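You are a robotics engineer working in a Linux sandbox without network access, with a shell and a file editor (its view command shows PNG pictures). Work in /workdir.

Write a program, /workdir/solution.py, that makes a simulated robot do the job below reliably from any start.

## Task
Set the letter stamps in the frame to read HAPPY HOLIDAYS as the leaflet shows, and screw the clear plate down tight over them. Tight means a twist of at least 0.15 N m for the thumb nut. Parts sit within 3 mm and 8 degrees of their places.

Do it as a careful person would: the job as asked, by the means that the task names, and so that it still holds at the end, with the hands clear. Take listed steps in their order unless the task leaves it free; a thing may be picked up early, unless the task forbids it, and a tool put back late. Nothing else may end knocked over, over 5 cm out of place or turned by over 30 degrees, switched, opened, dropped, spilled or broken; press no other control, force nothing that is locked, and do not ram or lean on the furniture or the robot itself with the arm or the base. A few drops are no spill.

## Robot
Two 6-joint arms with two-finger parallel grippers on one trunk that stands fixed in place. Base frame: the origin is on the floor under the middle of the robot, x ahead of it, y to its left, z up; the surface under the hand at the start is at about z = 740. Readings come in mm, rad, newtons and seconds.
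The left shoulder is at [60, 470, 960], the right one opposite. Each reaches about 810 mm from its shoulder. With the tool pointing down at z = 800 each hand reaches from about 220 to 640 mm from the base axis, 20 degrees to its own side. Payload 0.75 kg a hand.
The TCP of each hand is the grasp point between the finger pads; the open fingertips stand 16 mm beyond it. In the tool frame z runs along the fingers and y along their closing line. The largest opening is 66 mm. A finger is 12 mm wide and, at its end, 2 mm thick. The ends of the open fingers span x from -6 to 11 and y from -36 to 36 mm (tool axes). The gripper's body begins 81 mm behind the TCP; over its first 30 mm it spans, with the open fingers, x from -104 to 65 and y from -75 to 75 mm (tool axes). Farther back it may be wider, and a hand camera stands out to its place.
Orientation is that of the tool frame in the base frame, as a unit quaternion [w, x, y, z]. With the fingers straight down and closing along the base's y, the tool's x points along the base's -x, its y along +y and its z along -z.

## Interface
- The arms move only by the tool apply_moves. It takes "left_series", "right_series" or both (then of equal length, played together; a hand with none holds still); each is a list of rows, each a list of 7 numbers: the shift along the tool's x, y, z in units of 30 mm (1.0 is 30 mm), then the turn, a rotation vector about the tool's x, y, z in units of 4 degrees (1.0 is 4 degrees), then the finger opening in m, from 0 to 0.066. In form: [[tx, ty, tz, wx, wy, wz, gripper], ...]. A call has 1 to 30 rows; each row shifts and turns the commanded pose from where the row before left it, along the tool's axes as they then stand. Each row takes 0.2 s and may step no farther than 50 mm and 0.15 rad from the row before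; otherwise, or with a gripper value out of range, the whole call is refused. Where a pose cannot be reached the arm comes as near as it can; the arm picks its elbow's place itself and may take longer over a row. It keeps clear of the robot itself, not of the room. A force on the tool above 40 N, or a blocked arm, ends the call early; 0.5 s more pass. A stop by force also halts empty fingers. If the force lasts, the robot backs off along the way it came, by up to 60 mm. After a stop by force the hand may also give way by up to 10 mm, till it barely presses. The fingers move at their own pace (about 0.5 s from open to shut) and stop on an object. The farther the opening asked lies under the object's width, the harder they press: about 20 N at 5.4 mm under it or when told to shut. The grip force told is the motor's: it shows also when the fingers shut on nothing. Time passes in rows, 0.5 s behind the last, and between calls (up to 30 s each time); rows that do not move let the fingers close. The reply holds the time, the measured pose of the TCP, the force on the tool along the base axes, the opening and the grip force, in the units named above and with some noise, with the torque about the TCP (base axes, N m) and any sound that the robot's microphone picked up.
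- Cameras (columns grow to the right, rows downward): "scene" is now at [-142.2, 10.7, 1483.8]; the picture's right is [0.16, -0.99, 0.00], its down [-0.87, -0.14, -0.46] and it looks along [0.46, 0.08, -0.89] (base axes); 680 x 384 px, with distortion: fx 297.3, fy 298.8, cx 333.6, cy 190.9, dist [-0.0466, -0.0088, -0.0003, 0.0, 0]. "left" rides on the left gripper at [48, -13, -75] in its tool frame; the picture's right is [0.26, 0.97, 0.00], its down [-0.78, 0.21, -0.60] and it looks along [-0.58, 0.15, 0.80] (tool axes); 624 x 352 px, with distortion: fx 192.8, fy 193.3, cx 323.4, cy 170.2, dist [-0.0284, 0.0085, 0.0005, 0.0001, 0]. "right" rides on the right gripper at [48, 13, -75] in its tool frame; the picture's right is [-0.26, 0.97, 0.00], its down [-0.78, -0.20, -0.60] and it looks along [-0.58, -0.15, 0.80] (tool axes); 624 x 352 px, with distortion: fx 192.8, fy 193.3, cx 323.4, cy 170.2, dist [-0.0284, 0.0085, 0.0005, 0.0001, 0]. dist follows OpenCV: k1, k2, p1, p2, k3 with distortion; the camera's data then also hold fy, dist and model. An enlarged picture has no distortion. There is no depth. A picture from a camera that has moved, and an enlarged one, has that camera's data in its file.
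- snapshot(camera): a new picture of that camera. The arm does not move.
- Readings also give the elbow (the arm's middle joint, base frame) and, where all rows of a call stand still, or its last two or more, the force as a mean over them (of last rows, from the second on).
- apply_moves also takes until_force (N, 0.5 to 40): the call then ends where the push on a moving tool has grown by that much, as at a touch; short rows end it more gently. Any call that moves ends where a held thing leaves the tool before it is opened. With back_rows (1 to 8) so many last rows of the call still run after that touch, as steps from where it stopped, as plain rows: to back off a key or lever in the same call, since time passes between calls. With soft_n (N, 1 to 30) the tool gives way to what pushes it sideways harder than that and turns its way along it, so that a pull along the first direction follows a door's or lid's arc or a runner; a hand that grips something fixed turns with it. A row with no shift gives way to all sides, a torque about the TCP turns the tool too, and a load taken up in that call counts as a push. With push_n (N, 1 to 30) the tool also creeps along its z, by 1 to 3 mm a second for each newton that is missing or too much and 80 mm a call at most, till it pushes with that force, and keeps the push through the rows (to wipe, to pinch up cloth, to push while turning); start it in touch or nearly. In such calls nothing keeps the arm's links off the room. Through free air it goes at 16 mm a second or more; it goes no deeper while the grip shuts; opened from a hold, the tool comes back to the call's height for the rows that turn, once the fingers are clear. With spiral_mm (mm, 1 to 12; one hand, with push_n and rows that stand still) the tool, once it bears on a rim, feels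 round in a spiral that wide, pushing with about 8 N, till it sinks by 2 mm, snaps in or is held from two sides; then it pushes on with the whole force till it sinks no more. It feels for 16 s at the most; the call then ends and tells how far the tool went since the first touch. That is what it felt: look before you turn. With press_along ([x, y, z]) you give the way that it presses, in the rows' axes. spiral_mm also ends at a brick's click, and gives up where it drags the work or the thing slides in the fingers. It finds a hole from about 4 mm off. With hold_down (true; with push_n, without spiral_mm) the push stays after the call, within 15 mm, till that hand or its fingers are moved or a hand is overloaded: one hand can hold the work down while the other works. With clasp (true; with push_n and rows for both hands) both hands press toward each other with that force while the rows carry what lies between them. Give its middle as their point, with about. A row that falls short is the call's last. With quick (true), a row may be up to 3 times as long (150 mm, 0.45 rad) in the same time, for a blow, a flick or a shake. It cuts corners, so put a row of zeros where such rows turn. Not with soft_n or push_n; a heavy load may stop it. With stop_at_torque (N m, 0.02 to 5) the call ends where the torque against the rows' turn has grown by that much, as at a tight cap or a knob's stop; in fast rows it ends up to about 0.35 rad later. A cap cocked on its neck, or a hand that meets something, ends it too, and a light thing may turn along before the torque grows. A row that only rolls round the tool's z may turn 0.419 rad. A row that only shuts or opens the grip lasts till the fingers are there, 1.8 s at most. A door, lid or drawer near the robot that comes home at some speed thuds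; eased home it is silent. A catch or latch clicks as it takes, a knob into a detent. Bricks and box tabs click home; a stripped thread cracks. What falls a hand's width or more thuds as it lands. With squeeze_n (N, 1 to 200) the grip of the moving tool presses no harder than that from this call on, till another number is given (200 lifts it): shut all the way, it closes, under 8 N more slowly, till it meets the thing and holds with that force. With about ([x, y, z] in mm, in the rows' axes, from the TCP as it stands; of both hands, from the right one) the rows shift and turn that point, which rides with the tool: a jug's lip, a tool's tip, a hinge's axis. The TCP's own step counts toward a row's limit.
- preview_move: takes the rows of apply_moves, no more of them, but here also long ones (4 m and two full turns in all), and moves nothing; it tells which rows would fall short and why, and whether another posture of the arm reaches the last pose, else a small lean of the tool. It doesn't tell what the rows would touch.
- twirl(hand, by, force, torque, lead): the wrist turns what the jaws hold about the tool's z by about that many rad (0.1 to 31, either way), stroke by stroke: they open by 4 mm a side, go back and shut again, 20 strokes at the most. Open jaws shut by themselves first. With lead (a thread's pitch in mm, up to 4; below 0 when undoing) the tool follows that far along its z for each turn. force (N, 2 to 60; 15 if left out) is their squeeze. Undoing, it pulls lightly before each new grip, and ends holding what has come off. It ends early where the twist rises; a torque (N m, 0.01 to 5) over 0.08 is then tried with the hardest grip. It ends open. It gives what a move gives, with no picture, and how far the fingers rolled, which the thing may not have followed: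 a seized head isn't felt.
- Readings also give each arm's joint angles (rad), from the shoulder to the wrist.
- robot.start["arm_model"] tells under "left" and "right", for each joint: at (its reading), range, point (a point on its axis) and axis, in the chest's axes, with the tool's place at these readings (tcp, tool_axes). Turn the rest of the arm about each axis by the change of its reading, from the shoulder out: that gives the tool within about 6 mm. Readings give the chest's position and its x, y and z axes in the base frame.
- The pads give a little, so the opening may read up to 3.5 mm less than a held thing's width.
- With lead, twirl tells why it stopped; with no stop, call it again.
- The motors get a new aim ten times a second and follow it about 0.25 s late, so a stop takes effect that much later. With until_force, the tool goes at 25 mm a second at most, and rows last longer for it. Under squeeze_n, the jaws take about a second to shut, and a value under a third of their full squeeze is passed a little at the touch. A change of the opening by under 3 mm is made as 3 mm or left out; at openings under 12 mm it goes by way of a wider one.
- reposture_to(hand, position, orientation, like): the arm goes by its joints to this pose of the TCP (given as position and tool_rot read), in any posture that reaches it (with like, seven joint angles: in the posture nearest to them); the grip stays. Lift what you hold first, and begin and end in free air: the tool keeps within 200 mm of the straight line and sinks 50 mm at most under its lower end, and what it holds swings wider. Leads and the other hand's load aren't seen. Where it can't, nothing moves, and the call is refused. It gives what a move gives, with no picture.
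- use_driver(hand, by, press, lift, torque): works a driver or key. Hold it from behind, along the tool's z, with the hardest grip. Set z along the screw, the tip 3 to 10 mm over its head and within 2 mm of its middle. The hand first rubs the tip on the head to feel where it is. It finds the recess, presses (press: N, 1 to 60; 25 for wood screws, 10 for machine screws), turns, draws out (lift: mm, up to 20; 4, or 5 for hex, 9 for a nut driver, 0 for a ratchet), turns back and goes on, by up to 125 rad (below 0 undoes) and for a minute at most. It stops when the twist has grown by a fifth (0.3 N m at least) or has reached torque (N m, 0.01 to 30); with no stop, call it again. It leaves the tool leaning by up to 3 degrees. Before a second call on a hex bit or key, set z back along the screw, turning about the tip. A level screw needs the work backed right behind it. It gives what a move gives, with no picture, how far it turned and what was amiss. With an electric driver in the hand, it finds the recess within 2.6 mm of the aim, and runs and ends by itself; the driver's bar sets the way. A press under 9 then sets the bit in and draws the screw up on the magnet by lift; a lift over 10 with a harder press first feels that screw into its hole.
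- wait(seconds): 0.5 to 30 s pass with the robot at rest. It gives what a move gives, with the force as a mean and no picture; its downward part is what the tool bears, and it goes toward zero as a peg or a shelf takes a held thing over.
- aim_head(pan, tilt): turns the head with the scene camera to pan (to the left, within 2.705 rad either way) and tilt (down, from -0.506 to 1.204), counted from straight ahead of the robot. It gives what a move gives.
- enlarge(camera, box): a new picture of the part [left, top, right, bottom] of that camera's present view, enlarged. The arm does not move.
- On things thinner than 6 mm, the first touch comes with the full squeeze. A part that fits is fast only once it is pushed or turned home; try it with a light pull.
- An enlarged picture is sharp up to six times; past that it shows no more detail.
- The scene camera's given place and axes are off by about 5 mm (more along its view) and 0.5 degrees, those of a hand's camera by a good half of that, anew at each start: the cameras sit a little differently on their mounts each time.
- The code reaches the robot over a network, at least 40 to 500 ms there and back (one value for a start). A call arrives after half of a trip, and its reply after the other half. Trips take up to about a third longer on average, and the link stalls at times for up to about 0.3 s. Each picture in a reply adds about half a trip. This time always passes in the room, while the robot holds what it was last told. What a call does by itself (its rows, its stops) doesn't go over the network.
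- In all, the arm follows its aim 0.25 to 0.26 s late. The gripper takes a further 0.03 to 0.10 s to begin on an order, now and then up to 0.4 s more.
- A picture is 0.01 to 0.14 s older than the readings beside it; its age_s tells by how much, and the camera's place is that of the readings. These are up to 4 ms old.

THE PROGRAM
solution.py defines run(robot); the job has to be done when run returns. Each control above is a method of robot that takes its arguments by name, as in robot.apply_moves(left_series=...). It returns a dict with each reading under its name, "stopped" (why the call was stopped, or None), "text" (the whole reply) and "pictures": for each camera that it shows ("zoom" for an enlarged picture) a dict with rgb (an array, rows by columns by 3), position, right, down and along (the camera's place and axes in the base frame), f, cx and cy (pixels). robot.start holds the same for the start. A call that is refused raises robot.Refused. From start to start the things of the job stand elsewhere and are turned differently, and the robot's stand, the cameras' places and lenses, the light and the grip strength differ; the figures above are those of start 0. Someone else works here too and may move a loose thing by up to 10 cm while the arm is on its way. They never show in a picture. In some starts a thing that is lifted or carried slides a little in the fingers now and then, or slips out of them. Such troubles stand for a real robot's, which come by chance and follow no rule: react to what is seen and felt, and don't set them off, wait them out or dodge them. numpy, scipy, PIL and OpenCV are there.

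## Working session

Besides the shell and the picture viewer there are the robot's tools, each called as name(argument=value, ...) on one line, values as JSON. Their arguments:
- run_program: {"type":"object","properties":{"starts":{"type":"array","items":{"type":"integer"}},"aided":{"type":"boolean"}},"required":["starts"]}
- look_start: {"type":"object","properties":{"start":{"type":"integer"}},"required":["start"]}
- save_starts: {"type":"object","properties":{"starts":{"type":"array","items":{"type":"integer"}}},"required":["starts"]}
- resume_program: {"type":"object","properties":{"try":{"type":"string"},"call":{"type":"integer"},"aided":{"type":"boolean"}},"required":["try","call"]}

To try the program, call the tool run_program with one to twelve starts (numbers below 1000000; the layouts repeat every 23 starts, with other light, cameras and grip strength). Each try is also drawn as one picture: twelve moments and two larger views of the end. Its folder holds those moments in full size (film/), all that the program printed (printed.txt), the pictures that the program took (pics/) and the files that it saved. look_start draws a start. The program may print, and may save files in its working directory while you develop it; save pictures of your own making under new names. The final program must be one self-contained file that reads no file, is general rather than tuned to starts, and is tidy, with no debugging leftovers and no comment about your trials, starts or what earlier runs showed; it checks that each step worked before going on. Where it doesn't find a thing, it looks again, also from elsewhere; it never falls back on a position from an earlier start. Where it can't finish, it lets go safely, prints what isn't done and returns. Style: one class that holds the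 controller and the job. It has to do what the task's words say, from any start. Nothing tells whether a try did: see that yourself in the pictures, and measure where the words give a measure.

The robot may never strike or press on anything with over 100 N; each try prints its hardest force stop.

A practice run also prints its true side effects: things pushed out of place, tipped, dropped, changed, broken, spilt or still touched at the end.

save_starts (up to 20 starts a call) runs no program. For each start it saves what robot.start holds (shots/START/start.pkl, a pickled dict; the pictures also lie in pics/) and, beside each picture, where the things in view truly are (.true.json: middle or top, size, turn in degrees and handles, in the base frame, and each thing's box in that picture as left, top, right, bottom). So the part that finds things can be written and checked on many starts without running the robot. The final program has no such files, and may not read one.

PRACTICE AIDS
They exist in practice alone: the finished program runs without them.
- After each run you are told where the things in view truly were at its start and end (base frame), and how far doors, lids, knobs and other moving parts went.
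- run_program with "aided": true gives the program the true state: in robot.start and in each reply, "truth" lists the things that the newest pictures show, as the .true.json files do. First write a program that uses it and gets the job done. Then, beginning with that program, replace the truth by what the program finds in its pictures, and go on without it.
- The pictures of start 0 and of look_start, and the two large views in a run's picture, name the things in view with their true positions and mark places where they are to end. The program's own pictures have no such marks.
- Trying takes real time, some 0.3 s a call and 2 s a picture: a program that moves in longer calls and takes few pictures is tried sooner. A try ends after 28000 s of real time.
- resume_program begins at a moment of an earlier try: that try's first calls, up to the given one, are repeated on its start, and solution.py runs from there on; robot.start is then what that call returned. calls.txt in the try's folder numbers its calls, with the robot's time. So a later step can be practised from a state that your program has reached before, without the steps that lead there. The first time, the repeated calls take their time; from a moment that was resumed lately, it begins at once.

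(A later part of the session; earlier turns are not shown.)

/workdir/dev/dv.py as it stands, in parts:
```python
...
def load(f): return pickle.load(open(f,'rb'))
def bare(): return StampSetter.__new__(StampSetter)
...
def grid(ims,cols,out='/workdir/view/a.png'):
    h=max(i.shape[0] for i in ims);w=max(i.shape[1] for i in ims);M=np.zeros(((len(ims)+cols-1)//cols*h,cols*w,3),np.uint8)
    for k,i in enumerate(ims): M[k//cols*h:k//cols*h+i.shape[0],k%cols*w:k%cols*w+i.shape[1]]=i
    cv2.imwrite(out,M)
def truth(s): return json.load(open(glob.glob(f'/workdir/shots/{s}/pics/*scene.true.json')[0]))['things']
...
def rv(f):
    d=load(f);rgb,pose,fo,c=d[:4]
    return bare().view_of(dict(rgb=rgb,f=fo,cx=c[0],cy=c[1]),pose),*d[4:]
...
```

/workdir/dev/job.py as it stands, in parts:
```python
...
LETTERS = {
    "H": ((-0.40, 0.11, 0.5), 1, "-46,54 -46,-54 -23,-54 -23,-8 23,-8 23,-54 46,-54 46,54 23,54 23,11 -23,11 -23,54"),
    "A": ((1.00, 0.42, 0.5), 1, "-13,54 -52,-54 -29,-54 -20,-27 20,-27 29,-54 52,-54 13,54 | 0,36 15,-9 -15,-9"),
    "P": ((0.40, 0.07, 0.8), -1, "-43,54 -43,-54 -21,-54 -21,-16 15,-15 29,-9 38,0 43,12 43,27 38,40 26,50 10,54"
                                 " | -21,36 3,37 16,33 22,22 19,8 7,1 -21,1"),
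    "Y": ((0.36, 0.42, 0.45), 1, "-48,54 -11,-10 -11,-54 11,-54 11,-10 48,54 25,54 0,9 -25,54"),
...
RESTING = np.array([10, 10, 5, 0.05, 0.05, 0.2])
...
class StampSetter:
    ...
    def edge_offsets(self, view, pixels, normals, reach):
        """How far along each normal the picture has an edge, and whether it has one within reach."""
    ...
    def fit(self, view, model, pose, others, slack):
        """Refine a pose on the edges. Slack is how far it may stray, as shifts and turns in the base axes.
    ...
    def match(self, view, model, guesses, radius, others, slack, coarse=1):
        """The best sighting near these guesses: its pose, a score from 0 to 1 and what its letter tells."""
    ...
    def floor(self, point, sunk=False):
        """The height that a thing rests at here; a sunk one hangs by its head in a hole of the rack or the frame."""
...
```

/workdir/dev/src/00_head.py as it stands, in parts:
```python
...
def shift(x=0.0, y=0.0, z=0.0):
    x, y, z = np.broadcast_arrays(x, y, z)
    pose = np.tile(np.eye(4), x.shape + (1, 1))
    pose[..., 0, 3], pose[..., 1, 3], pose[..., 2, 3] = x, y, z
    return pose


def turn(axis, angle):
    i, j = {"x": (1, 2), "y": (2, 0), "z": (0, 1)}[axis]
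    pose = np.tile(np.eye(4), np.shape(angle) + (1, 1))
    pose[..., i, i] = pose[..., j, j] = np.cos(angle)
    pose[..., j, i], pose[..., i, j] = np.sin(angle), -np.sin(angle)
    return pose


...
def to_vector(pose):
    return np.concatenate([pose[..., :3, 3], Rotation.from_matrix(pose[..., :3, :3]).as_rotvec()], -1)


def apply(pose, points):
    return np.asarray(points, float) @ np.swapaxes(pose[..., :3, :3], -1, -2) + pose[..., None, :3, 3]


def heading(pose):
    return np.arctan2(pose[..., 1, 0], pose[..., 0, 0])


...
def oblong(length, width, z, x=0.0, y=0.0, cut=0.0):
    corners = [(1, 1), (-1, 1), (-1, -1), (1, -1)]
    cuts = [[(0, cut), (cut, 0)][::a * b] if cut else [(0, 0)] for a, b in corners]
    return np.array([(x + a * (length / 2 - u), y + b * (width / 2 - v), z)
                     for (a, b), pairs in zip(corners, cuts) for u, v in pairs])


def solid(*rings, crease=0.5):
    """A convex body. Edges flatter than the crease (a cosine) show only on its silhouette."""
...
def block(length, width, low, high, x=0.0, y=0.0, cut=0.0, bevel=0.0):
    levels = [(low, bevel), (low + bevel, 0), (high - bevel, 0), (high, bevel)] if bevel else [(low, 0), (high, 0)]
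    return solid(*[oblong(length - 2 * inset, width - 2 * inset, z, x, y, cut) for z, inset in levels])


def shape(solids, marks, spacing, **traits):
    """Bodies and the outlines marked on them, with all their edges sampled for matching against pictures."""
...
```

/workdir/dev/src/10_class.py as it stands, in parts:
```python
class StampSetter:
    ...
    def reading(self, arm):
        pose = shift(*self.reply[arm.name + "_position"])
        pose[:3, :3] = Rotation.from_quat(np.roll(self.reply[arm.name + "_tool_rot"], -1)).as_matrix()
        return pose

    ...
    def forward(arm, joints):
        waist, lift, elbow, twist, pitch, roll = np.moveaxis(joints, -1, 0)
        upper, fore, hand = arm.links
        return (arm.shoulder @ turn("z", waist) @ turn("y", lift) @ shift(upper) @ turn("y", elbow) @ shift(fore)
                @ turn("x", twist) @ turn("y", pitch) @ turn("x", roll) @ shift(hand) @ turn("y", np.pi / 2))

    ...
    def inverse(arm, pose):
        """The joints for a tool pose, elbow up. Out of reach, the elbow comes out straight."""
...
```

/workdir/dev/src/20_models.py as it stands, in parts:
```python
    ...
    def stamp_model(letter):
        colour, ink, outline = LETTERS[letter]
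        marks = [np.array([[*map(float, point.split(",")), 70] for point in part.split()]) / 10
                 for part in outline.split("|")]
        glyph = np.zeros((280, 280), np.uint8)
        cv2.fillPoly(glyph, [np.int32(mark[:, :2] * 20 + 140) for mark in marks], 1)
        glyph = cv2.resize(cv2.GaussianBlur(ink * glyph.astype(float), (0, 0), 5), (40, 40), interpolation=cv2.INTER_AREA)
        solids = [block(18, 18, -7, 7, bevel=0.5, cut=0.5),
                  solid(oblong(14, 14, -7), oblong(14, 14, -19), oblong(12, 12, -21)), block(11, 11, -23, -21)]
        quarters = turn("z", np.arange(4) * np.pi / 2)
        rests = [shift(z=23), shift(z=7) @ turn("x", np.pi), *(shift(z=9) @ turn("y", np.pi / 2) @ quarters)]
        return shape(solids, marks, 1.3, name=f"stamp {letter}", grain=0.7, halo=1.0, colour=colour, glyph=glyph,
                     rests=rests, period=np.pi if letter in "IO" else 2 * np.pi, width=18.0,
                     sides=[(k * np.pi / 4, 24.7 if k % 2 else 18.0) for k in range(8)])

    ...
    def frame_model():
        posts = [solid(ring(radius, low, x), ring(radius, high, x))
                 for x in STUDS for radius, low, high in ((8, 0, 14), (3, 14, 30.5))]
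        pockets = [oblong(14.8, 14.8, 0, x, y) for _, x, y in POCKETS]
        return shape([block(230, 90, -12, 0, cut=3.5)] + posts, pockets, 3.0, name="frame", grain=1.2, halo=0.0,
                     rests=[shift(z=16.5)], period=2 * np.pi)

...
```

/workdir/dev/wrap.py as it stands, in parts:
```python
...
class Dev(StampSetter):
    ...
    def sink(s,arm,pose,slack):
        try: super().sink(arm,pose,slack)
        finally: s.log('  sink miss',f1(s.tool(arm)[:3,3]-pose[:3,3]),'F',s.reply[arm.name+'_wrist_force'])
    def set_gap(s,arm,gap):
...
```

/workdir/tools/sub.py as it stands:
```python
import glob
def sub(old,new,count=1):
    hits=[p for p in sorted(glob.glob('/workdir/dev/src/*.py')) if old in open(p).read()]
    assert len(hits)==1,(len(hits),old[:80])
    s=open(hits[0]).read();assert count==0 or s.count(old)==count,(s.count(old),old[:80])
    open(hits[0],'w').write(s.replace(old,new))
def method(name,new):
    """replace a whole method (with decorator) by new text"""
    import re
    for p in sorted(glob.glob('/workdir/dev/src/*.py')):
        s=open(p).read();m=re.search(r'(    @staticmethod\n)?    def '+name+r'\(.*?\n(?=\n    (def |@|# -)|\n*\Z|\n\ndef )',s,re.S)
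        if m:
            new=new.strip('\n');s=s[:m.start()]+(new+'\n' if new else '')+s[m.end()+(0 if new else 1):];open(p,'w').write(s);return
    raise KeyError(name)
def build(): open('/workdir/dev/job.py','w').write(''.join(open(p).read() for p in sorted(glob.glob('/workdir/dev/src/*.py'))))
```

View /workdir/view/a.png

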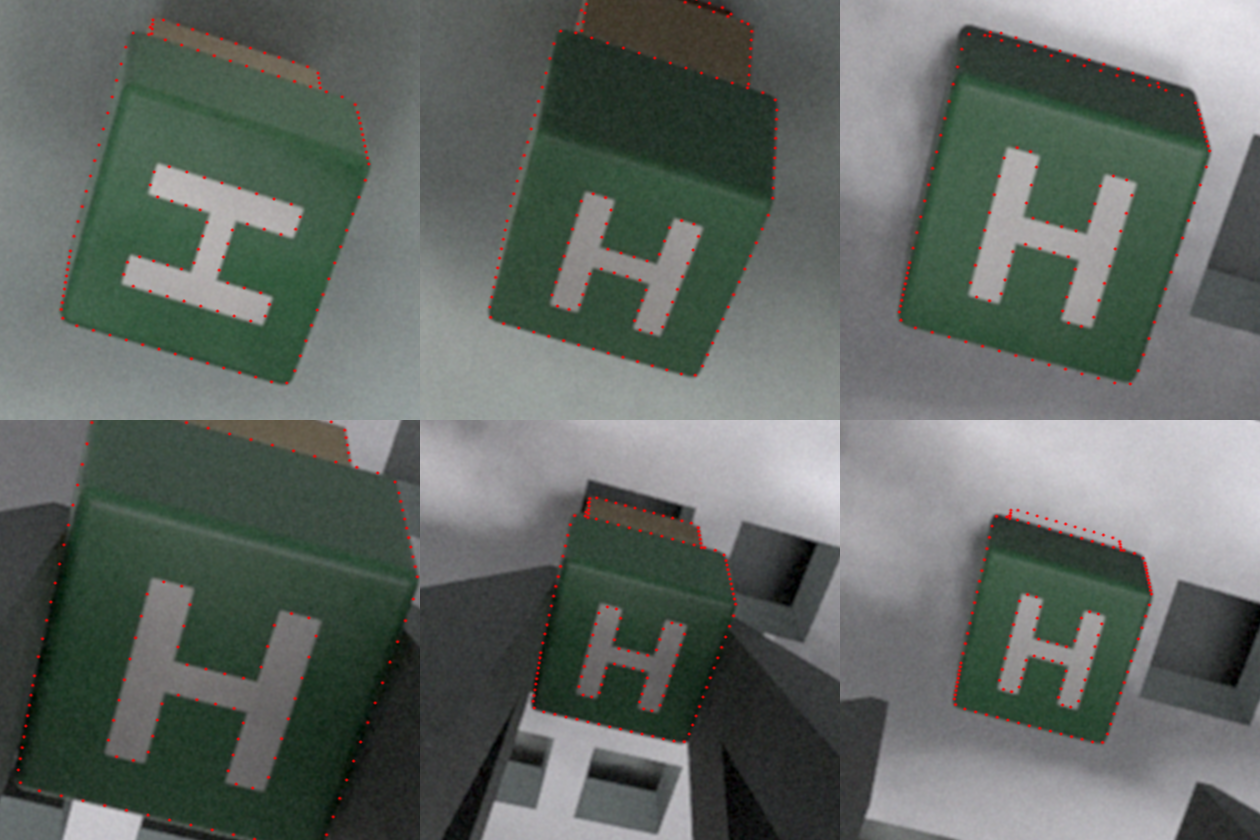

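```bash
cd /workdir && python3 - <<'E'
import sys; sys.path.insert(0,'dev')
from dv import *
for t in truth(0)[:]:
    if 'stamp' not in t['name'] or 'frame' in t['name'] or 'green' in t['name']: print({k:v for k,v in t.items() if k not in('box',)})
E
grep -n "m[0-9]* \(stamp\|frame\)" runs/015_start0/log.txt | cut -c1-200 | sed -n '44,80p'
```

```text
{'name': 'stamp frame', 'centre': [495.0, -1.0, 764.0], 'size': [230.0, 90.0, 48.0], 'yaw': 164.0, 'tilt': 0, 'foot_top_z': [740.0, 787.0]}
{'name': 'green letter stamp', 'centre': [386.0, 215.0, 755.0], 'size': [18.0, 18.0, 30.0], 'yaw': -171.0, 'tilt': 0, 'foot_top_z': [740.0, 770.0]}
{'name': 'green letter stamp', 'centre': [679.0, 273.0, 755.0], 'size': [18.0, 18.0, 30.0], 'yaw': 100.0, 'tilt': 0, 'foot_top_z': [740.0, 770.0]}
{'name': 'clear keeper plate', 'centre': [563.0, -254.0, 774.0], 'size': [226.0, 66.0, 27.0], 'yaw': -89.0, 'tilt': 0, 'foot_top_z': [760.0, 787.0]}
{'name': 'thumb nut', 'centre': [374.0, -160.0, 747.0], 'size': [26.0, 26.0, 14.0], 'yaw': 15.0, 'tilt': 0, 'foot_top_z': [740.0, 754.0]}
141:[231 457s]   m52 stamp H 0.82 [316.7, 17.9, 761.1] y98.6 t0.5 d [0.5, 0.7, -0.4] 0.7 v [0.0, -12.4, -0.2, -12.4] TRUE [314.0, 19.0, 757.0] 99.0
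145:[235 463s]   m53 stamp H 0.87 [316.4, 17.6, 761.8] y98.5 t0.1 d [-0.3, -0.3, 0.7] 0.6 v [0.0, -19.0, -0.3, -19.0] TRUE [314.0, 19.0, 757.0] 99.0
150:[240 470s]   m54 stamp H 0.83 [316.3, 17.6, 796.8] y98.2 t0.8 d [-0.5, 0.2, 0.5] 0.8 v [0.0, -18.3, -0.6, -18.4] TRUE [314.0, 19.0, 791.0] 99.0
153:[242 472s]   m55 stamp H 0.79 [315.9, 18.3, 803.1] y98.0 t0.5 d [0.3, 0.1, -0.9] 0.6 v [0.0, -11.7, -0.3, -11.8] TRUE [313.0, 20.0, 799.0] 99.0
155:[242 472s]   m56 frame 0.79 [329.7, 62.3, 756.3] y98.3 t0.2 d [-0.0, -0.1, -0.2] 0.2 TRUE [328.0, 64.0, 764.0] 98.0
157:[244 475s]   m57 stamp H 0.73 [315.6, 18.5, 782.0] y97.9 t0.2 d [0.1, 0.0, -0.2] 0.5 v [0.0, -12.4, -0.3, -12.5] TRUE [313.0, 20.0, 778.0] 99.0
159:[244 475s]   m58 frame 0.78 [329.6, 62.6, 756.2] y98.3 t0.1 d [-1.3, 0.1, -0.3] 1.5 TRUE [328.0, 64.0, 764.0] 98.0
164:[251 486s]   m59 frame 0.78 [329.5, 62.5, 756.5] y98.3 t0.2 d [-1.2, -0.2, -0.0] 1.5 TRUE [328.0, 64.0, 764.0] 98.0
165:[251 486s]   m60 stamp H 0.82 [316.3, 18.3, 761.0] y98.9 t0.5 d [-0.1, 0.7, -1.2] 0.8 v [0.0, -12.8, -0.2, -12.8] TRUE [314.0, 19.0, 757.0] 99.0
169:[255 492s]   m61 stamp H 0.85 [316.1, 18.1, 761.6] y98.7 t0.0 d [-0.2, -0.1, 0.6] 0.6 v [0.0, -18.6, -0.3, -18.6] TRUE [314.0, 19.0, 757.0] 99.0
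174:[263 504s]   m62 stamp H 0.83 [315.5, 19.9, 796.1] y98.7 t0.8 d [-0.3, -0.0, 0.5] 0.8 v [0.0, -18.0, -0.5, -18.2] TRUE [313.0, 21.0, 791.0] 99.0
177:[265 506s]   m63 stamp H 0.72 [313.4, 18.8, 803.2] y97.6 t0.3 d [-0.2, -0.3, 0.7] 0.8 v [0.0, -12.4, -0.6, -12.5] TRUE [311.0, 21.0, 797.0] 98.0
179:[265 506s]   m64 frame 0.80 [329.6, 62.7, 756.4] y98.2 t0.1 d [0.1, 0.2, -0.1] 0.1 TRUE [328.0, 64.0, 764.0] 98.0
181:[267 508s]   m65 stamp H 0.80 [316.2, 18.1, 780.3] y98.8 t0.7 d [0.6, 0.4, -1.6] 0.8 v [0.0, -11.9, -0.3, -12.0] TRUE [314.0, 20.0, 776.0] 99.0
183:[267 508s]   m66 frame 0.79 [329.6, 62.5, 756.3] y98.2 t0.1 d [-1.1, -0.3, -0.2] 1.5 TRUE [328.0, 64.0, 764.0] 98.0
188:[276 522s]   m67 frame 0.79 [329.3, 63.0, 756.4] y98.2 t0.2 d [-1.3, 0.3, -0.1] 1.5 TRUE [328.0, 65.0, 764.0] 98.0
189:[276 522s]   m68 stamp H 0.83 [316.7, 19.1, 761.0] y97.9 t0.6 d [1.2, 0.5, -3.1] 0.7 v [0.0, -12.1, -0.2, -12.1] TRUE [314.0, 20.0, 757.0] 98.0
193:[280 528s]   m69 stamp H 0.87 [316.5, 19.1, 761.8] y97.8 t0.0 d [-0.2, 0.0, 0.8] 0.6 v [0.0, -18.8, -0.3, -18.8] TRUE [314.0, 20.0, 757.0] 98.0
198:[287 539s]   m70 stamp H 0.88 [316.2, 18.7, 799.1] y98.1 t1.3 d [-0.5, -0.0, 0.6] 1.3 v [0.0, -18.2, -0.5, -18.3] TRUE [314.0, 20.0, 794.0] 98.0
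201:[289 540s]   m71 stamp H 0.79 [315.7, 18.4, 803.8] y97.7 t0.5 d [0.3, 0.1, -0.8] 0.6 v [0.0, -11.7, -0.2, -11.7] TRUE [313.0, 20.0, 799.0] 98.0
203:[289 540s]   m72 frame 0.78 [329.3, 63.9, 756.2] y98.0 t0.1 d [-0.1, 0.9, -0.3] 0.2 TRUE [327.0, 66.0, 764.0] 98.0
205:[291 543s]   m73 stamp H 0.79 [315.5, 19.8, 781.9] y97.9 t0.2 d [0.1, 0.0, -0.2] 0.5 v [0.0, -11.9, -0.3, -11.9] TRUE [313.0, 21.0, 778.0] 98.0
207:[291 543s]   m74 frame 0.78 [329.0, 63.9, 756.3] y98.1 t0.1 d [-1.3, -0.1, -0.2] 1.5 TRUE [327.0, 66.0, 764.0] 98.0
212:[298 554s]   m75 frame 0.79 [329.1, 63.9, 756.7] y98.0 t0.2 d [-1.1, -0.2, 0.2] 1.5 TRUE [327.0, 66.0, 764.0] 98.0
213:[298 554s]   m76 stamp H 0.81 [315.9, 19.5, 761.3] y98.3 t0.4 d [0.3, 0.4, -1.1] 0.5 v [0.0, -12.4, -0.2, -12.4] TRUE [313.0, 21.0, 757.0] 98.0
```

```bash
cd /workdir && cat > dev/d2.py <<'E'
from dv import *
S=bare()
def mk(w,bev,cut,h,ls,shank=14,letter='H'):
    colour, ink, outline = LETTERS[letter]
    marks = [np.array([[*map(float, point.split(",")), 70] for point in part.split()]) / 10*[ls,ls,1] for part in outline.split("|")]
    solids = [block(w, w, 7-h, 7, bevel=bev, cut=cut), solid(oblong(shank, shank, 7-h), oblong(shank,shank, -19), oblong(12, 12, -21)), block(11, 11, -23, -21)]
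    return shape(solids, marks, .6, name="s", grain=0.7, halo=1.0)
fm=S.frame_model();m0=S.stamp_model('H')
V=[]
for n in (20,29,36,44,52,60,68,76,37,45,53,61,69):
    v,name,g,rad,sl,oth,gl,gr=rv(f'/workdir/runs/015_start0/ov/{n}.pkl')
    others=[Bag(model=fm,pose=p) for k,p in oth if k=='frame']
    r=S.match(v,m0,g,rad,others,sl)
    z=761.7 if n<30 else 763.5
    ray=r.pose[:3,3]-v.pose[:3,3];T=shift(*(r.pose[:3,3]+ray*(z-r.pose[2,3])/ray[2]))@turn('z',heading(r.pose))
    V.append((v,T,others))
def cost(d,keep=False):
    m=mk(*d);R=[]
    for v,T,o in V:
        T,_=S.fit(v,m,T,o,np.array([5,5,.02,.002,.002,.1]))
        p,px,nr=S.outline(v,m,T,o);sc=v.f/apply(inv(v.pose),T[:3,3])[0,2]
        off,f=S.edge_offsets(v,px,nr,.5*sc);R.append(np.mean(1-np.exp(-(off[f]/sc/.15)**2)))
    return np.mean(R)
d=np.array([18,.5,.5,14,1.]);st=np.array([.15,.25,.25,.3,.01]);best=cost(d);print(best)
for r in range(4):
    for i in range(5):
        for sg in(1,-1):
            for _ in range(5):
                e=d.copy();e[i]+=sg*st[i]
                if e[i]<.1: break
                b=cost(e)
                if b<best: best,d=b,e
                else: break
    st*=.6;print(best,d.round(3).tolist(),flush=True)
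m=mk(*d)
for v,T,o in V: print(S.fit(v,m,T,o,RESTING)[0][2,3]-T[2,3])
E
cd dev && timeout 550 python3 d2.py
```

```text
0.44790266978965754
0.18074420449773 [17.55, 0.5, 0.25, 14.9, 1.0]
0.1756561339756629 [17.55, 0.5, 0.4, 14.72, 1.006]
0.16790038071083394 [17.604, 0.5, 0.4, 14.72, 1.002]
0.16790038071083394 [17.604, 0.5, 0.4, 14.72, 1.002]
-0.44177552440783074
0.008249263841548782
-0.4938698400451358
-0.29542826312058423
-0.28632189528104846
-0.3508995923104976
-0.3884092876852492
-0.06138048448281097
0.03176312092114131
0.03039474949343912
-0.0011698733853791055
0.11251221724126026
0.08672869296560748
```

```bash
cd /workdir && python3 - <<'E'
import sys; sys.path.insert(0,'tools')
from sub import *
sub("""        solids = [block(18, 18, -7, 7, bevel=0.5, cut=0.5),
""","""        solids = [block(17.6, 17.6, -7.5, 7, bevel=0.5, cut=0.4),
""")
sub("rests=[shift(z=16.5)]","rests=[shift(z=17.5)]")
build()
E
cd dev && python3 - <<'E'
from dv import *
tr,dr=load('/workdir/runs/015_start0/trace.pkl')
np.set_printoptions(precision=1,suppress=True,linewidth=220,formatter={'float':lambda x:'%5.1f'%x})
for d in dr:
    if 158<d['call']<205 and len(d['c'])>2:
        c=d['c'];print(d['call'],len(c),'%.1f'%(d['t']-d['t0']),'moved',(d['q']-d['q0'])[:5]*1e3,'lead-q',(c[-2]-d['q'])[:5]*1e3,'rest-q',(c[-1]-d['q'])[:5]*1e3)
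E
```

```text
160 18 4.8 moved [-826.5 -383.5 742.7 204.7 -79.7] lead-q [  2.1 -10.2  11.7   5.3  -2.6] rest-q [  2.1 -33.4  -6.3   1.7  -7.1]
162 6 2.8 moved [ -1.0  28.4  10.6   7.9 -54.6] lead-q [  4.6 -11.2  19.7   5.4  -5.7] rest-q [  3.0 -29.6  -2.1   1.2  -5.6]
163 3 1.3 moved [  1.9  -0.9   5.2  -0.6  -0.5] lead-q [  3.0 -43.7  15.5   1.2   1.3] rest-q [  0.6 -27.4 -10.3   1.2   1.3]
164 3 1.4 moved [  0.1  -3.0  19.0   2.4 -11.2] lead-q [  1.3 -46.0   3.8   4.2   0.5] rest-q [  1.0 -28.8 -22.2  -0.3   3.3]
165 3 1.5 moved [ -0.5  -1.5 -27.1  -3.7   3.8] lead-q [  1.5 -46.5 -21.1  -1.1   2.4] rest-q [  1.5 -28.4   1.5   3.1   0.4]
166 3 1.4 moved [  1.9  -1.7  27.2   5.2  -6.0] lead-q [  1.8 -46.0  -3.0   2.1   4.3] rest-q [ -0.5 -27.2 -20.9  -1.2   5.9]
167 3 1.4 moved [ -1.1   0.3 -13.7  -0.8   2.6] lead-q [ -1.6 -38.3 -25.1  -3.8   5.0] rest-q [  0.2 -27.6 -10.6  -1.2   4.8]
168 3 1.5 moved [ -1.5  -1.4  13.0   1.7  -4.6] lead-q [ -0.7 -45.8  -7.3  -1.8   7.8] rest-q [  1.2 -27.0 -21.1  -1.8   7.8]
170 3 1.9 moved [ -0.2   6.7 -30.4  -7.0  18.3] lead-q [ -1.4  -5.7 -18.5   1.4   6.1] rest-q [  0.2 -24.6  -7.4   4.6   5.2]
171 3 1.3 moved [ -0.6   0.2   7.2   0.9   3.1] lead-q [ -1.1  -4.4  -3.4   6.8   4.2] rest-q [  0.7 -24.0 -12.3   5.1   2.7]
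172 3 1.4 moved [  0.5   0.5  -3.5  -3.1   2.3] lead-q [  3.0  -3.2 -19.1   5.5   1.2] rest-q [  1.3 -23.5 -10.1   5.5   1.2]
173 3 1.4 moved [  0.3   5.4  -1.5  -0.5   2.1] lead-q [  3.8  -6.5  -4.5   2.9   1.4] rest-q [  1.9 -27.4 -10.0   2.9   1.4]
174 3 1.4 moved [ -1.3  -1.1   2.7   9.1  -5.3] lead-q [ -0.6 -48.3  -1.0   3.5   2.1] rest-q [  1.7 -28.1  -9.2   0.6   3.2]
175 3 1.3 moved [ -0.2  -0.0  -1.0   2.0   1.2] lead-q [  1.6 -49.6   1.6  -0.1   2.3] rest-q [  1.5 -28.7  -7.4  -0.1   2.3]
176 6 2.0 moved [  0.5  14.3   2.0   2.2 -16.6] lead-q [  2.7  -3.6   4.2   3.7  -2.0] rest-q [  1.6 -25.3  -5.9   1.4  -0.8]
177 8 2.3 moved [  0.9  22.8  -1.0   2.0 -17.2] lead-q [  1.0  -6.2   6.6   7.6  -4.6] rest-q [  0.7 -27.8  -3.5   5.3  -3.4]
179 7 2.2 moved [ -0.3 -66.1 -11.6 -20.6  63.1] lead-q [  1.6 -46.8 -18.7   1.2  10.0] rest-q [  1.6 -25.2  -8.6   3.5   8.8]
182 7 2.3 moved [ -0.4 -54.6 -35.2 -15.8  80.6] lead-q [  1.7 -49.8 -10.6  -1.2  -0.6] rest-q [  1.7 -28.2  -0.4   1.1  -1.8]
183 6 2.0 moved [137.1 105.9 -98.9 -365.5  37.0] lead-q [  4.3  -8.0  -9.7  -3.1  -0.5] rest-q [  2.2 -29.9   0.4  -0.8  -1.7]
185 4 2.1 moved [  2.1  10.5  18.1  -9.9 -23.7] lead-q [  3.2  -6.8   3.0  -1.7  -4.5] rest-q [  0.8 -28.0  -4.0   1.4  -4.8]
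186 8 2.4 moved [ -0.6  42.9  18.0   2.8 -63.6] lead-q [  0.5  -6.5  -3.9  -0.7   2.7] rest-q [  1.2 -27.7 -11.7  -1.2   4.4]
187 3 1.3 moved [ -0.4  -2.0  -5.2   0.9   0.0] lead-q [ -1.4 -48.8 -10.8   0.3   1.2] rest-q [  0.8 -27.4  -4.7   0.3   1.2]
188 3 1.4 moved [ -0.3  -1.1  11.7  -1.9  -0.8] lead-q [ -1.8  -4.9 -10.3   3.1   2.0] rest-q [  0.6 -26.1 -15.5   3.1   2.0]
189 3 1.4 moved [ -0.1   1.3  -6.0   1.0  -2.5] lead-q [  1.3  -5.5 -14.2   0.2   3.7] rest-q [  1.2 -27.2 -11.6   0.2   3.7]
191 7 2.2 moved [ -0.2 -55.0 -23.0  -1.2  75.2] lead-q [  1.2 -53.3  -5.6   1.9   0.8] rest-q [  1.2 -31.5  -2.3   2.2   0.5]
193 3 1.9 moved [ -5.9 -11.2  -8.2  15.6  17.3] lead-q [ -0.8 -47.2 -12.5   1.7   6.7] rest-q [  1.7 -25.5  -9.2  -1.3   6.3]
195 7 2.7 moved [ -0.1  36.5  12.5  -6.7 -48.6] lead-q [  4.0  -9.3   0.7  -2.7  -0.9] rest-q [  2.6 -30.6  -2.3  -0.4   1.0]
196 3 1.4 moved [  1.0  -0.9   5.4  -0.9  -1.9] lead-q [  3.5 -50.2  -1.6   1.1   4.1] rest-q [  1.2 -30.1  -6.8   1.1   4.1]
198 3 1.9 moved [ -7.9  -2.4  -1.2  21.6  -0.4] lead-q [ -1.7 -50.7   1.6   2.3  -0.3] rest-q [  0.6 -30.0  -3.9  -0.3   2.1]
199 3 1.3 moved [ -1.8  -2.7   4.9  -0.1   2.3] lead-q [ -0.4 -48.8  -1.3   0.2  -0.1] rest-q [  2.1 -27.7  -7.8   0.2  -0.1]
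200 3 1.4 moved [  0.2   0.8  -1.9  -0.1   1.2] lead-q [  4.4  -6.3 -14.3   0.1   1.0] rest-q [  2.3 -27.1  -8.2   0.1   1.0]
201 3 1.4 moved [ -0.4  -0.6  -0.1  -0.9  -1.1] lead-q [  5.5  -4.4 -16.0   1.0   3.3] rest-q [  3.0 -25.6  -9.5   1.0   3.3]
202 3 1.6 moved [  1.4   1.1  -1.0   0.0  -0.1] lead-q [  5.3  -4.4 -15.6   0.0   2.3] rest-q [  2.4 -26.4  -8.4   0.0   2.3]
203 7 2.2 moved [  1.6  10.9   5.9   0.0 -23.5] lead-q [  0.9   1.2  -0.9   2.2  -0.2] rest-q [  0.7 -21.0  -8.2   1.0   2.2]
204 8 2.4 moved [ -0.3  22.2   4.7   1.0 -22.3] lead-q [ -0.7  -2.4  -4.2   1.7   0.5] rest-q [  1.0 -24.6  -9.9   0.4   2.9]
```

```bash
cd /workdir/dev && cat > f1.py <<'E'
from dv import *
import matplotlib; matplotlib.use('Agg'); import matplotlib.pyplot as plt
run=sys.argv[1]
tr,dr=load(f'/workdir/runs/{run}/trace.pkl');st=load(f'/workdir/runs/{run}/state.pkl')
arms={a['name']:Bag(**a) for a in st['arms']};R={c:r for c,k,kw,r in tr};S=bare()
def tau(arm,q,r):
    T=S.forward(arm,q);P=S.forward(arm,q+1e-5*np.eye(6))
    J=np.c_[(P[:,:3,3]-T[:3,3])/1e-5/1000,to_vector(P@inv(T))[:,3:]/1e-5]
    return J@np.r_[r[arm.name+'_wrist_force'],r[arm.name+'_wrist_torque']]
D=[(d['call'],d['c'][-1]-d['q'],tau(arms[d['arm']],d['q'],R[d['call']]),d['q']) for d in dr if d['arm']=='left']
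c,e,t,q=map(np.array,zip(*D))
fig,ax=plt.subplots(2,3,figsize=(14,8))
for j,a in enumerate(ax.ravel()): s=a.scatter(e[:,j]*1e3,t[:,j],c=c,s=12);a.grid();a.set_title(str(j))
plt.colorbar(s);plt.tight_layout();plt.savefig('/workdir/view/a.png',dpi=80)
E
python3 f1.py 015_start0
```

```text
Traceback (most recent call last):
  File "/workdir/dev/f1.py", line 2, in <module>
    import matplotlib; matplotlib.use('Agg'); import matplotlib.pyplot as plt
    ^^^^^^^^^^^^^^^^^
ModuleNotFoundError: No module named 'matplotlib'
```

View /workdir/view/a.png

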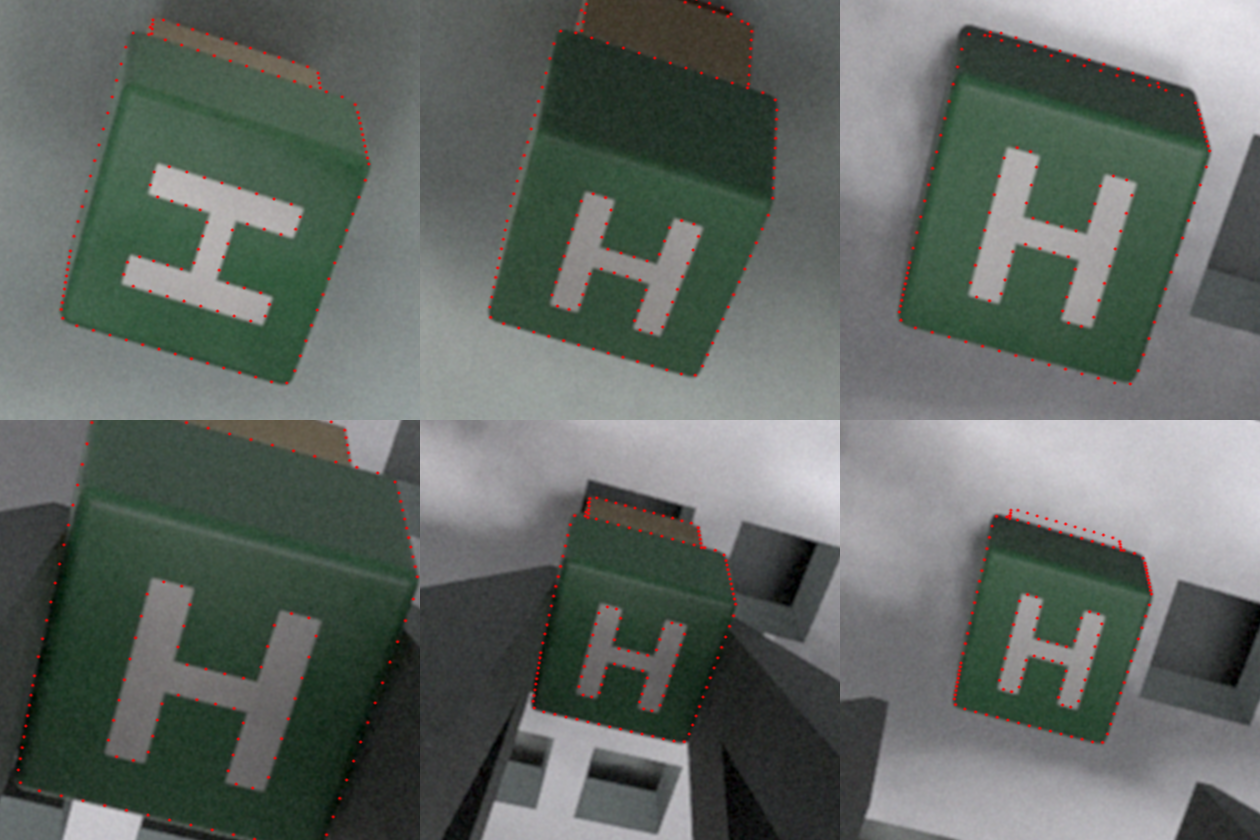

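```bash
cd /workdir/dev && cat >> dv.py <<'E'
def scat(x,y,c=None,title='',w=400,h=300):
    im=np.full((h,w,3),255,np.uint8);x=np.array(x,float);y=np.array(y,float);c=np.zeros(len(x)) if c is None else np.array(c,float)
    x0,x1,y0,y1=x.min(),x.max()+1e-9,y.min(),y.max()+1e-9;U=lambda a:int(40+(a-x0)/(x1-x0)*(w-50));V=lambda a:int(h-20-(a-y0)/(y1-y0)*(h-40))
    for lo,hi,ax in((x0,x1,0),(y0,y1,1)):
        st=10**np.floor(np.log10((hi-lo)/2.5));st*=1 if (hi-lo)/st<8 else 2 if (hi-lo)/st<14 else 5
        for t in np.arange(np.ceil(lo/st)*st,hi,st):
            cv2.line(im,*(((U(t),0),(U(t),h-20)) if ax==0 else ((40,V(t)),(w,V(t)))),(215,215,215));cv2.putText(im,'%g'%round(t,4),(U(t)-8,h-5) if ax==0 else (2,V(t)+4),0,.38,(0,0,0))
    col=cv2.applyColorMap(np.uint8(255*(c-c.min())/(np.ptp(c)+1e-9))[None],cv2.COLORMAP_JET)[0]
    for a,b,k in zip(x,y,col): cv2.circle(im,(U(a),V(b)),2,k.tolist(),-1)
    cv2.putText(im,title,(45,12),0,.45,(0,0,0));return im
E
sed -i '2d;/^fig,ax/,$d' f1.py && echo "grid([scat(e[:,j]*1e3,t[:,j],c,str(j)) for j in range(6)],3)" >> f1.py && python3 f1.py 015_start0
```

```text
(no output)
```

View /workdir/view/a.png

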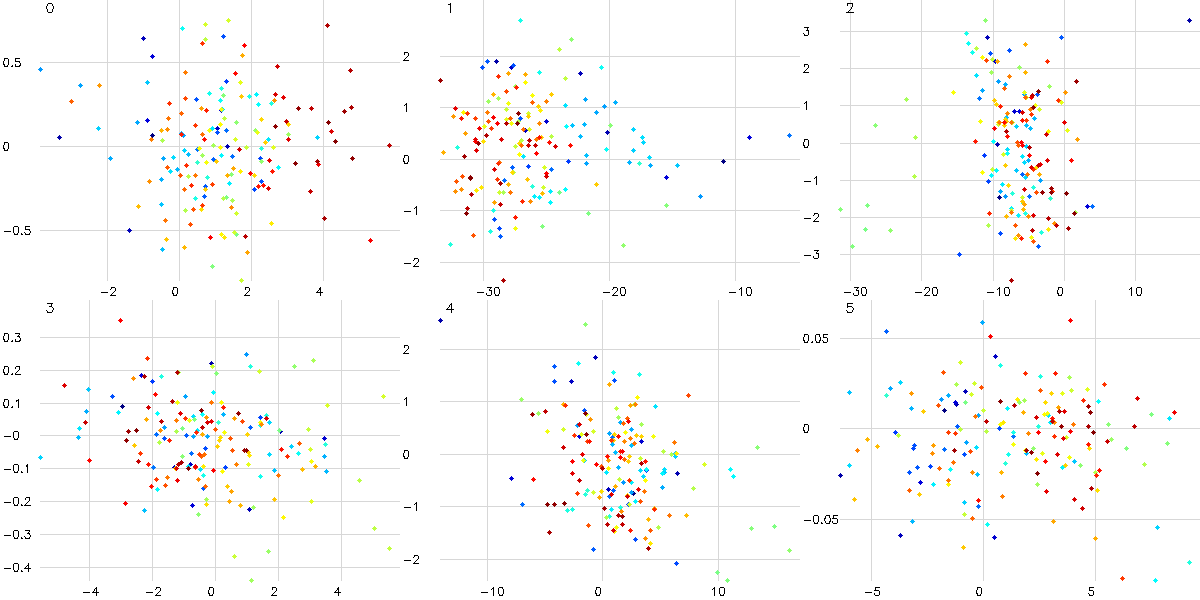

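```bash
cd /workdir/dev && cat > f2.py <<'E'
from dv import *
tr,dr=load(f'/workdir/runs/{sys.argv[1]}/trace.pkl')
D=[d for d in dr if d['arm']==sys.argv[2] and len(d['c'])>2]
mv=np.array([d['q']-d['q0'] for d in D])*1e3;ld=np.array([d['c'][-2]-d['q'] for d in D])*1e3;n=np.array([min(len(d['c']),8) for d in D]);l0=np.array([d['c'][-2]-d['q0'] for d in D])*1e3
sq=lambda x:np.clip(x,-70,70)
grid([scat(sq(mv[:,j]),ld[:,j],n,f'{j} lead-q vs moved') for j in range(6)]+[scat(l0[n==3,j].clip(-70,70),mv[n==3,j].clip(-40,40),[d['call'] for d in D if len(d['c'])==3],f'{j} moved vs lead-q0') for j in (1,2,4)],3)
E
python3 f2.py 015_start0 left
```

```text
(no output)
```

View /workdir/view/a.png

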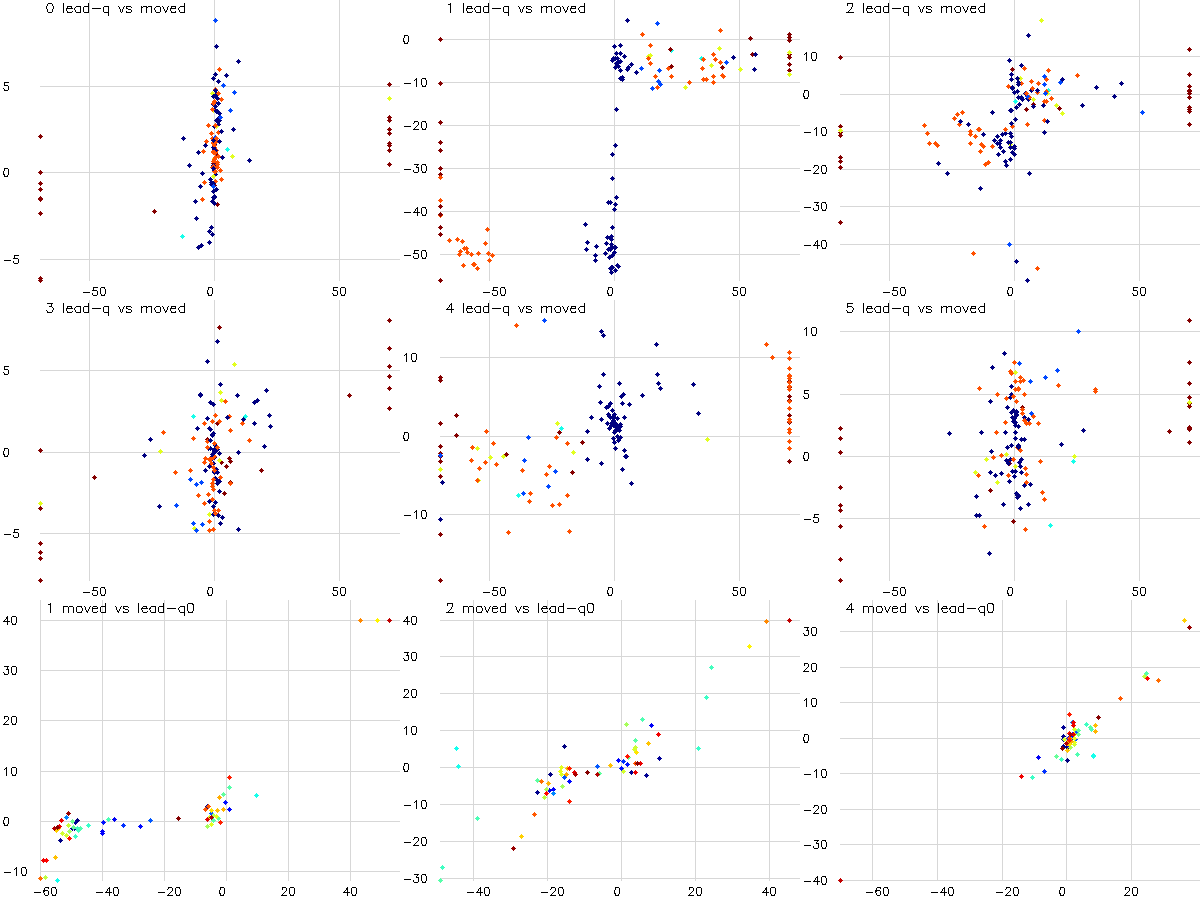

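```bash
cd /workdir/dev && python3 - <<'E'
from dv import *
tr,dr=load('/workdir/runs/015_start0/trace.pkl');st=load('/workdir/runs/015_start0/state.pkl')
arms={a['name']:Bag(**a) for a in st['arms']};S=bare()
np.set_printoptions(precision=4,suppress=True,linewidth=220)
R=[r for c,k,kw,r in tr if c>170]
for r in R[:8]: print(r['right_position'],r['right_tool_rot'],r['right_joint angles'])
for k in('right_position','right_tool_rot','right_joint angles'): print(k,np.std(np.diff([r[k] for r in R],axis=0),0)/1.414)
Q=[];J=[]
for r in R:
    S.reply=r;Q.append(S.inverse(arms['left'],S.reading(arms['left'])));J.append(np.delete(r['left_joint angles'],2))
Q=np.array(Q);J=np.array(J);print(Q[0],J[0],Q[30],J[30])
for j in range(6):
    s=np.sign(np.polyfit(J[:,j],Q[:,j],1)[0]);print(j,s,np.mean(Q[:,j]-s*J[:,j]),np.std(Q[:,j]-s*J[:,j]))
E
```

```text
[152.9, -702.0, 1034.0] [0.008, 0.386, 0.922, -0.006] [-1.192, -0.368, 0.0, 2.032, 0.002, 1.461, -0.4]
[153.0, -702.1, 1034.0] [0.008, 0.386, 0.922, -0.006] [-1.192, -0.368, 0.0, 2.032, 0.002, 1.461, -0.4]
[153.0, -702.0, 1034.1] [0.008, 0.386, 0.922, -0.006] [-1.19, -0.368, 0.0, 2.032, 0.002, 1.461, -0.4]
[153.0, -702.0, 1034.0] [0.008, 0.386, 0.922, -0.006] [-1.19, -0.368, 0.0, 2.032, 0.002, 1.461, -0.4]
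[153.0, -701.9, 1034.0] [0.007, 0.386, 0.923, -0.006] [-1.19, -0.368, 0.0, 2.032, 0.002, 1.461, -0.4]
[152.9, -701.8, 1033.9] [0.007, 0.386, 0.923, -0.006] [-1.19, -0.368, 0.0, 2.032, 0.002, 1.461, -0.4]
[152.9, -701.7, 1033.8] [0.007, 0.386, 0.923, -0.006] [-1.19, -0.368, 0.0, 2.032, 0.002, 1.461, -0.4]
[152.9, -701.7, 1033.8] [0.007, 0.386, 0.923, -0.006] [-1.19, -0.368, 0.0, 2.032, 0.002, 1.461, -0.4]
right_position [0.0172 0.0205 0.0156]
right_tool_rot [0.0001 0.0001 0.0001 0.0001]
right_joint angles [0.0001 0.     0.     0.     0.0001 0.0001 0.0001]
[-1.2056 -0.6367  1.1774  0.4528  1.0061 -1.4993] [ 1.204  0.74   1.372 -0.452  1.009  1.496] [-1.0772 -0.6203  1.0449  0.0864  1.1478 -1.1547] [ 1.077  0.754  1.241 -0.086  1.148  1.155]
0 -1.0 -0.0006330648259309121 0.0006359015827498303
1 1.0 -1.3753050656486505 0.0009524843869715193
2 1.0 -0.1950331050595379 0.0012112636500250307
3 -1.0 0.0008303702086884134 0.0011021238901222248
4 1.0 -0.0006722987983843317 0.001423899643753795
5 -1.0 -0.0017004435410619026 0.001287689325221015
```

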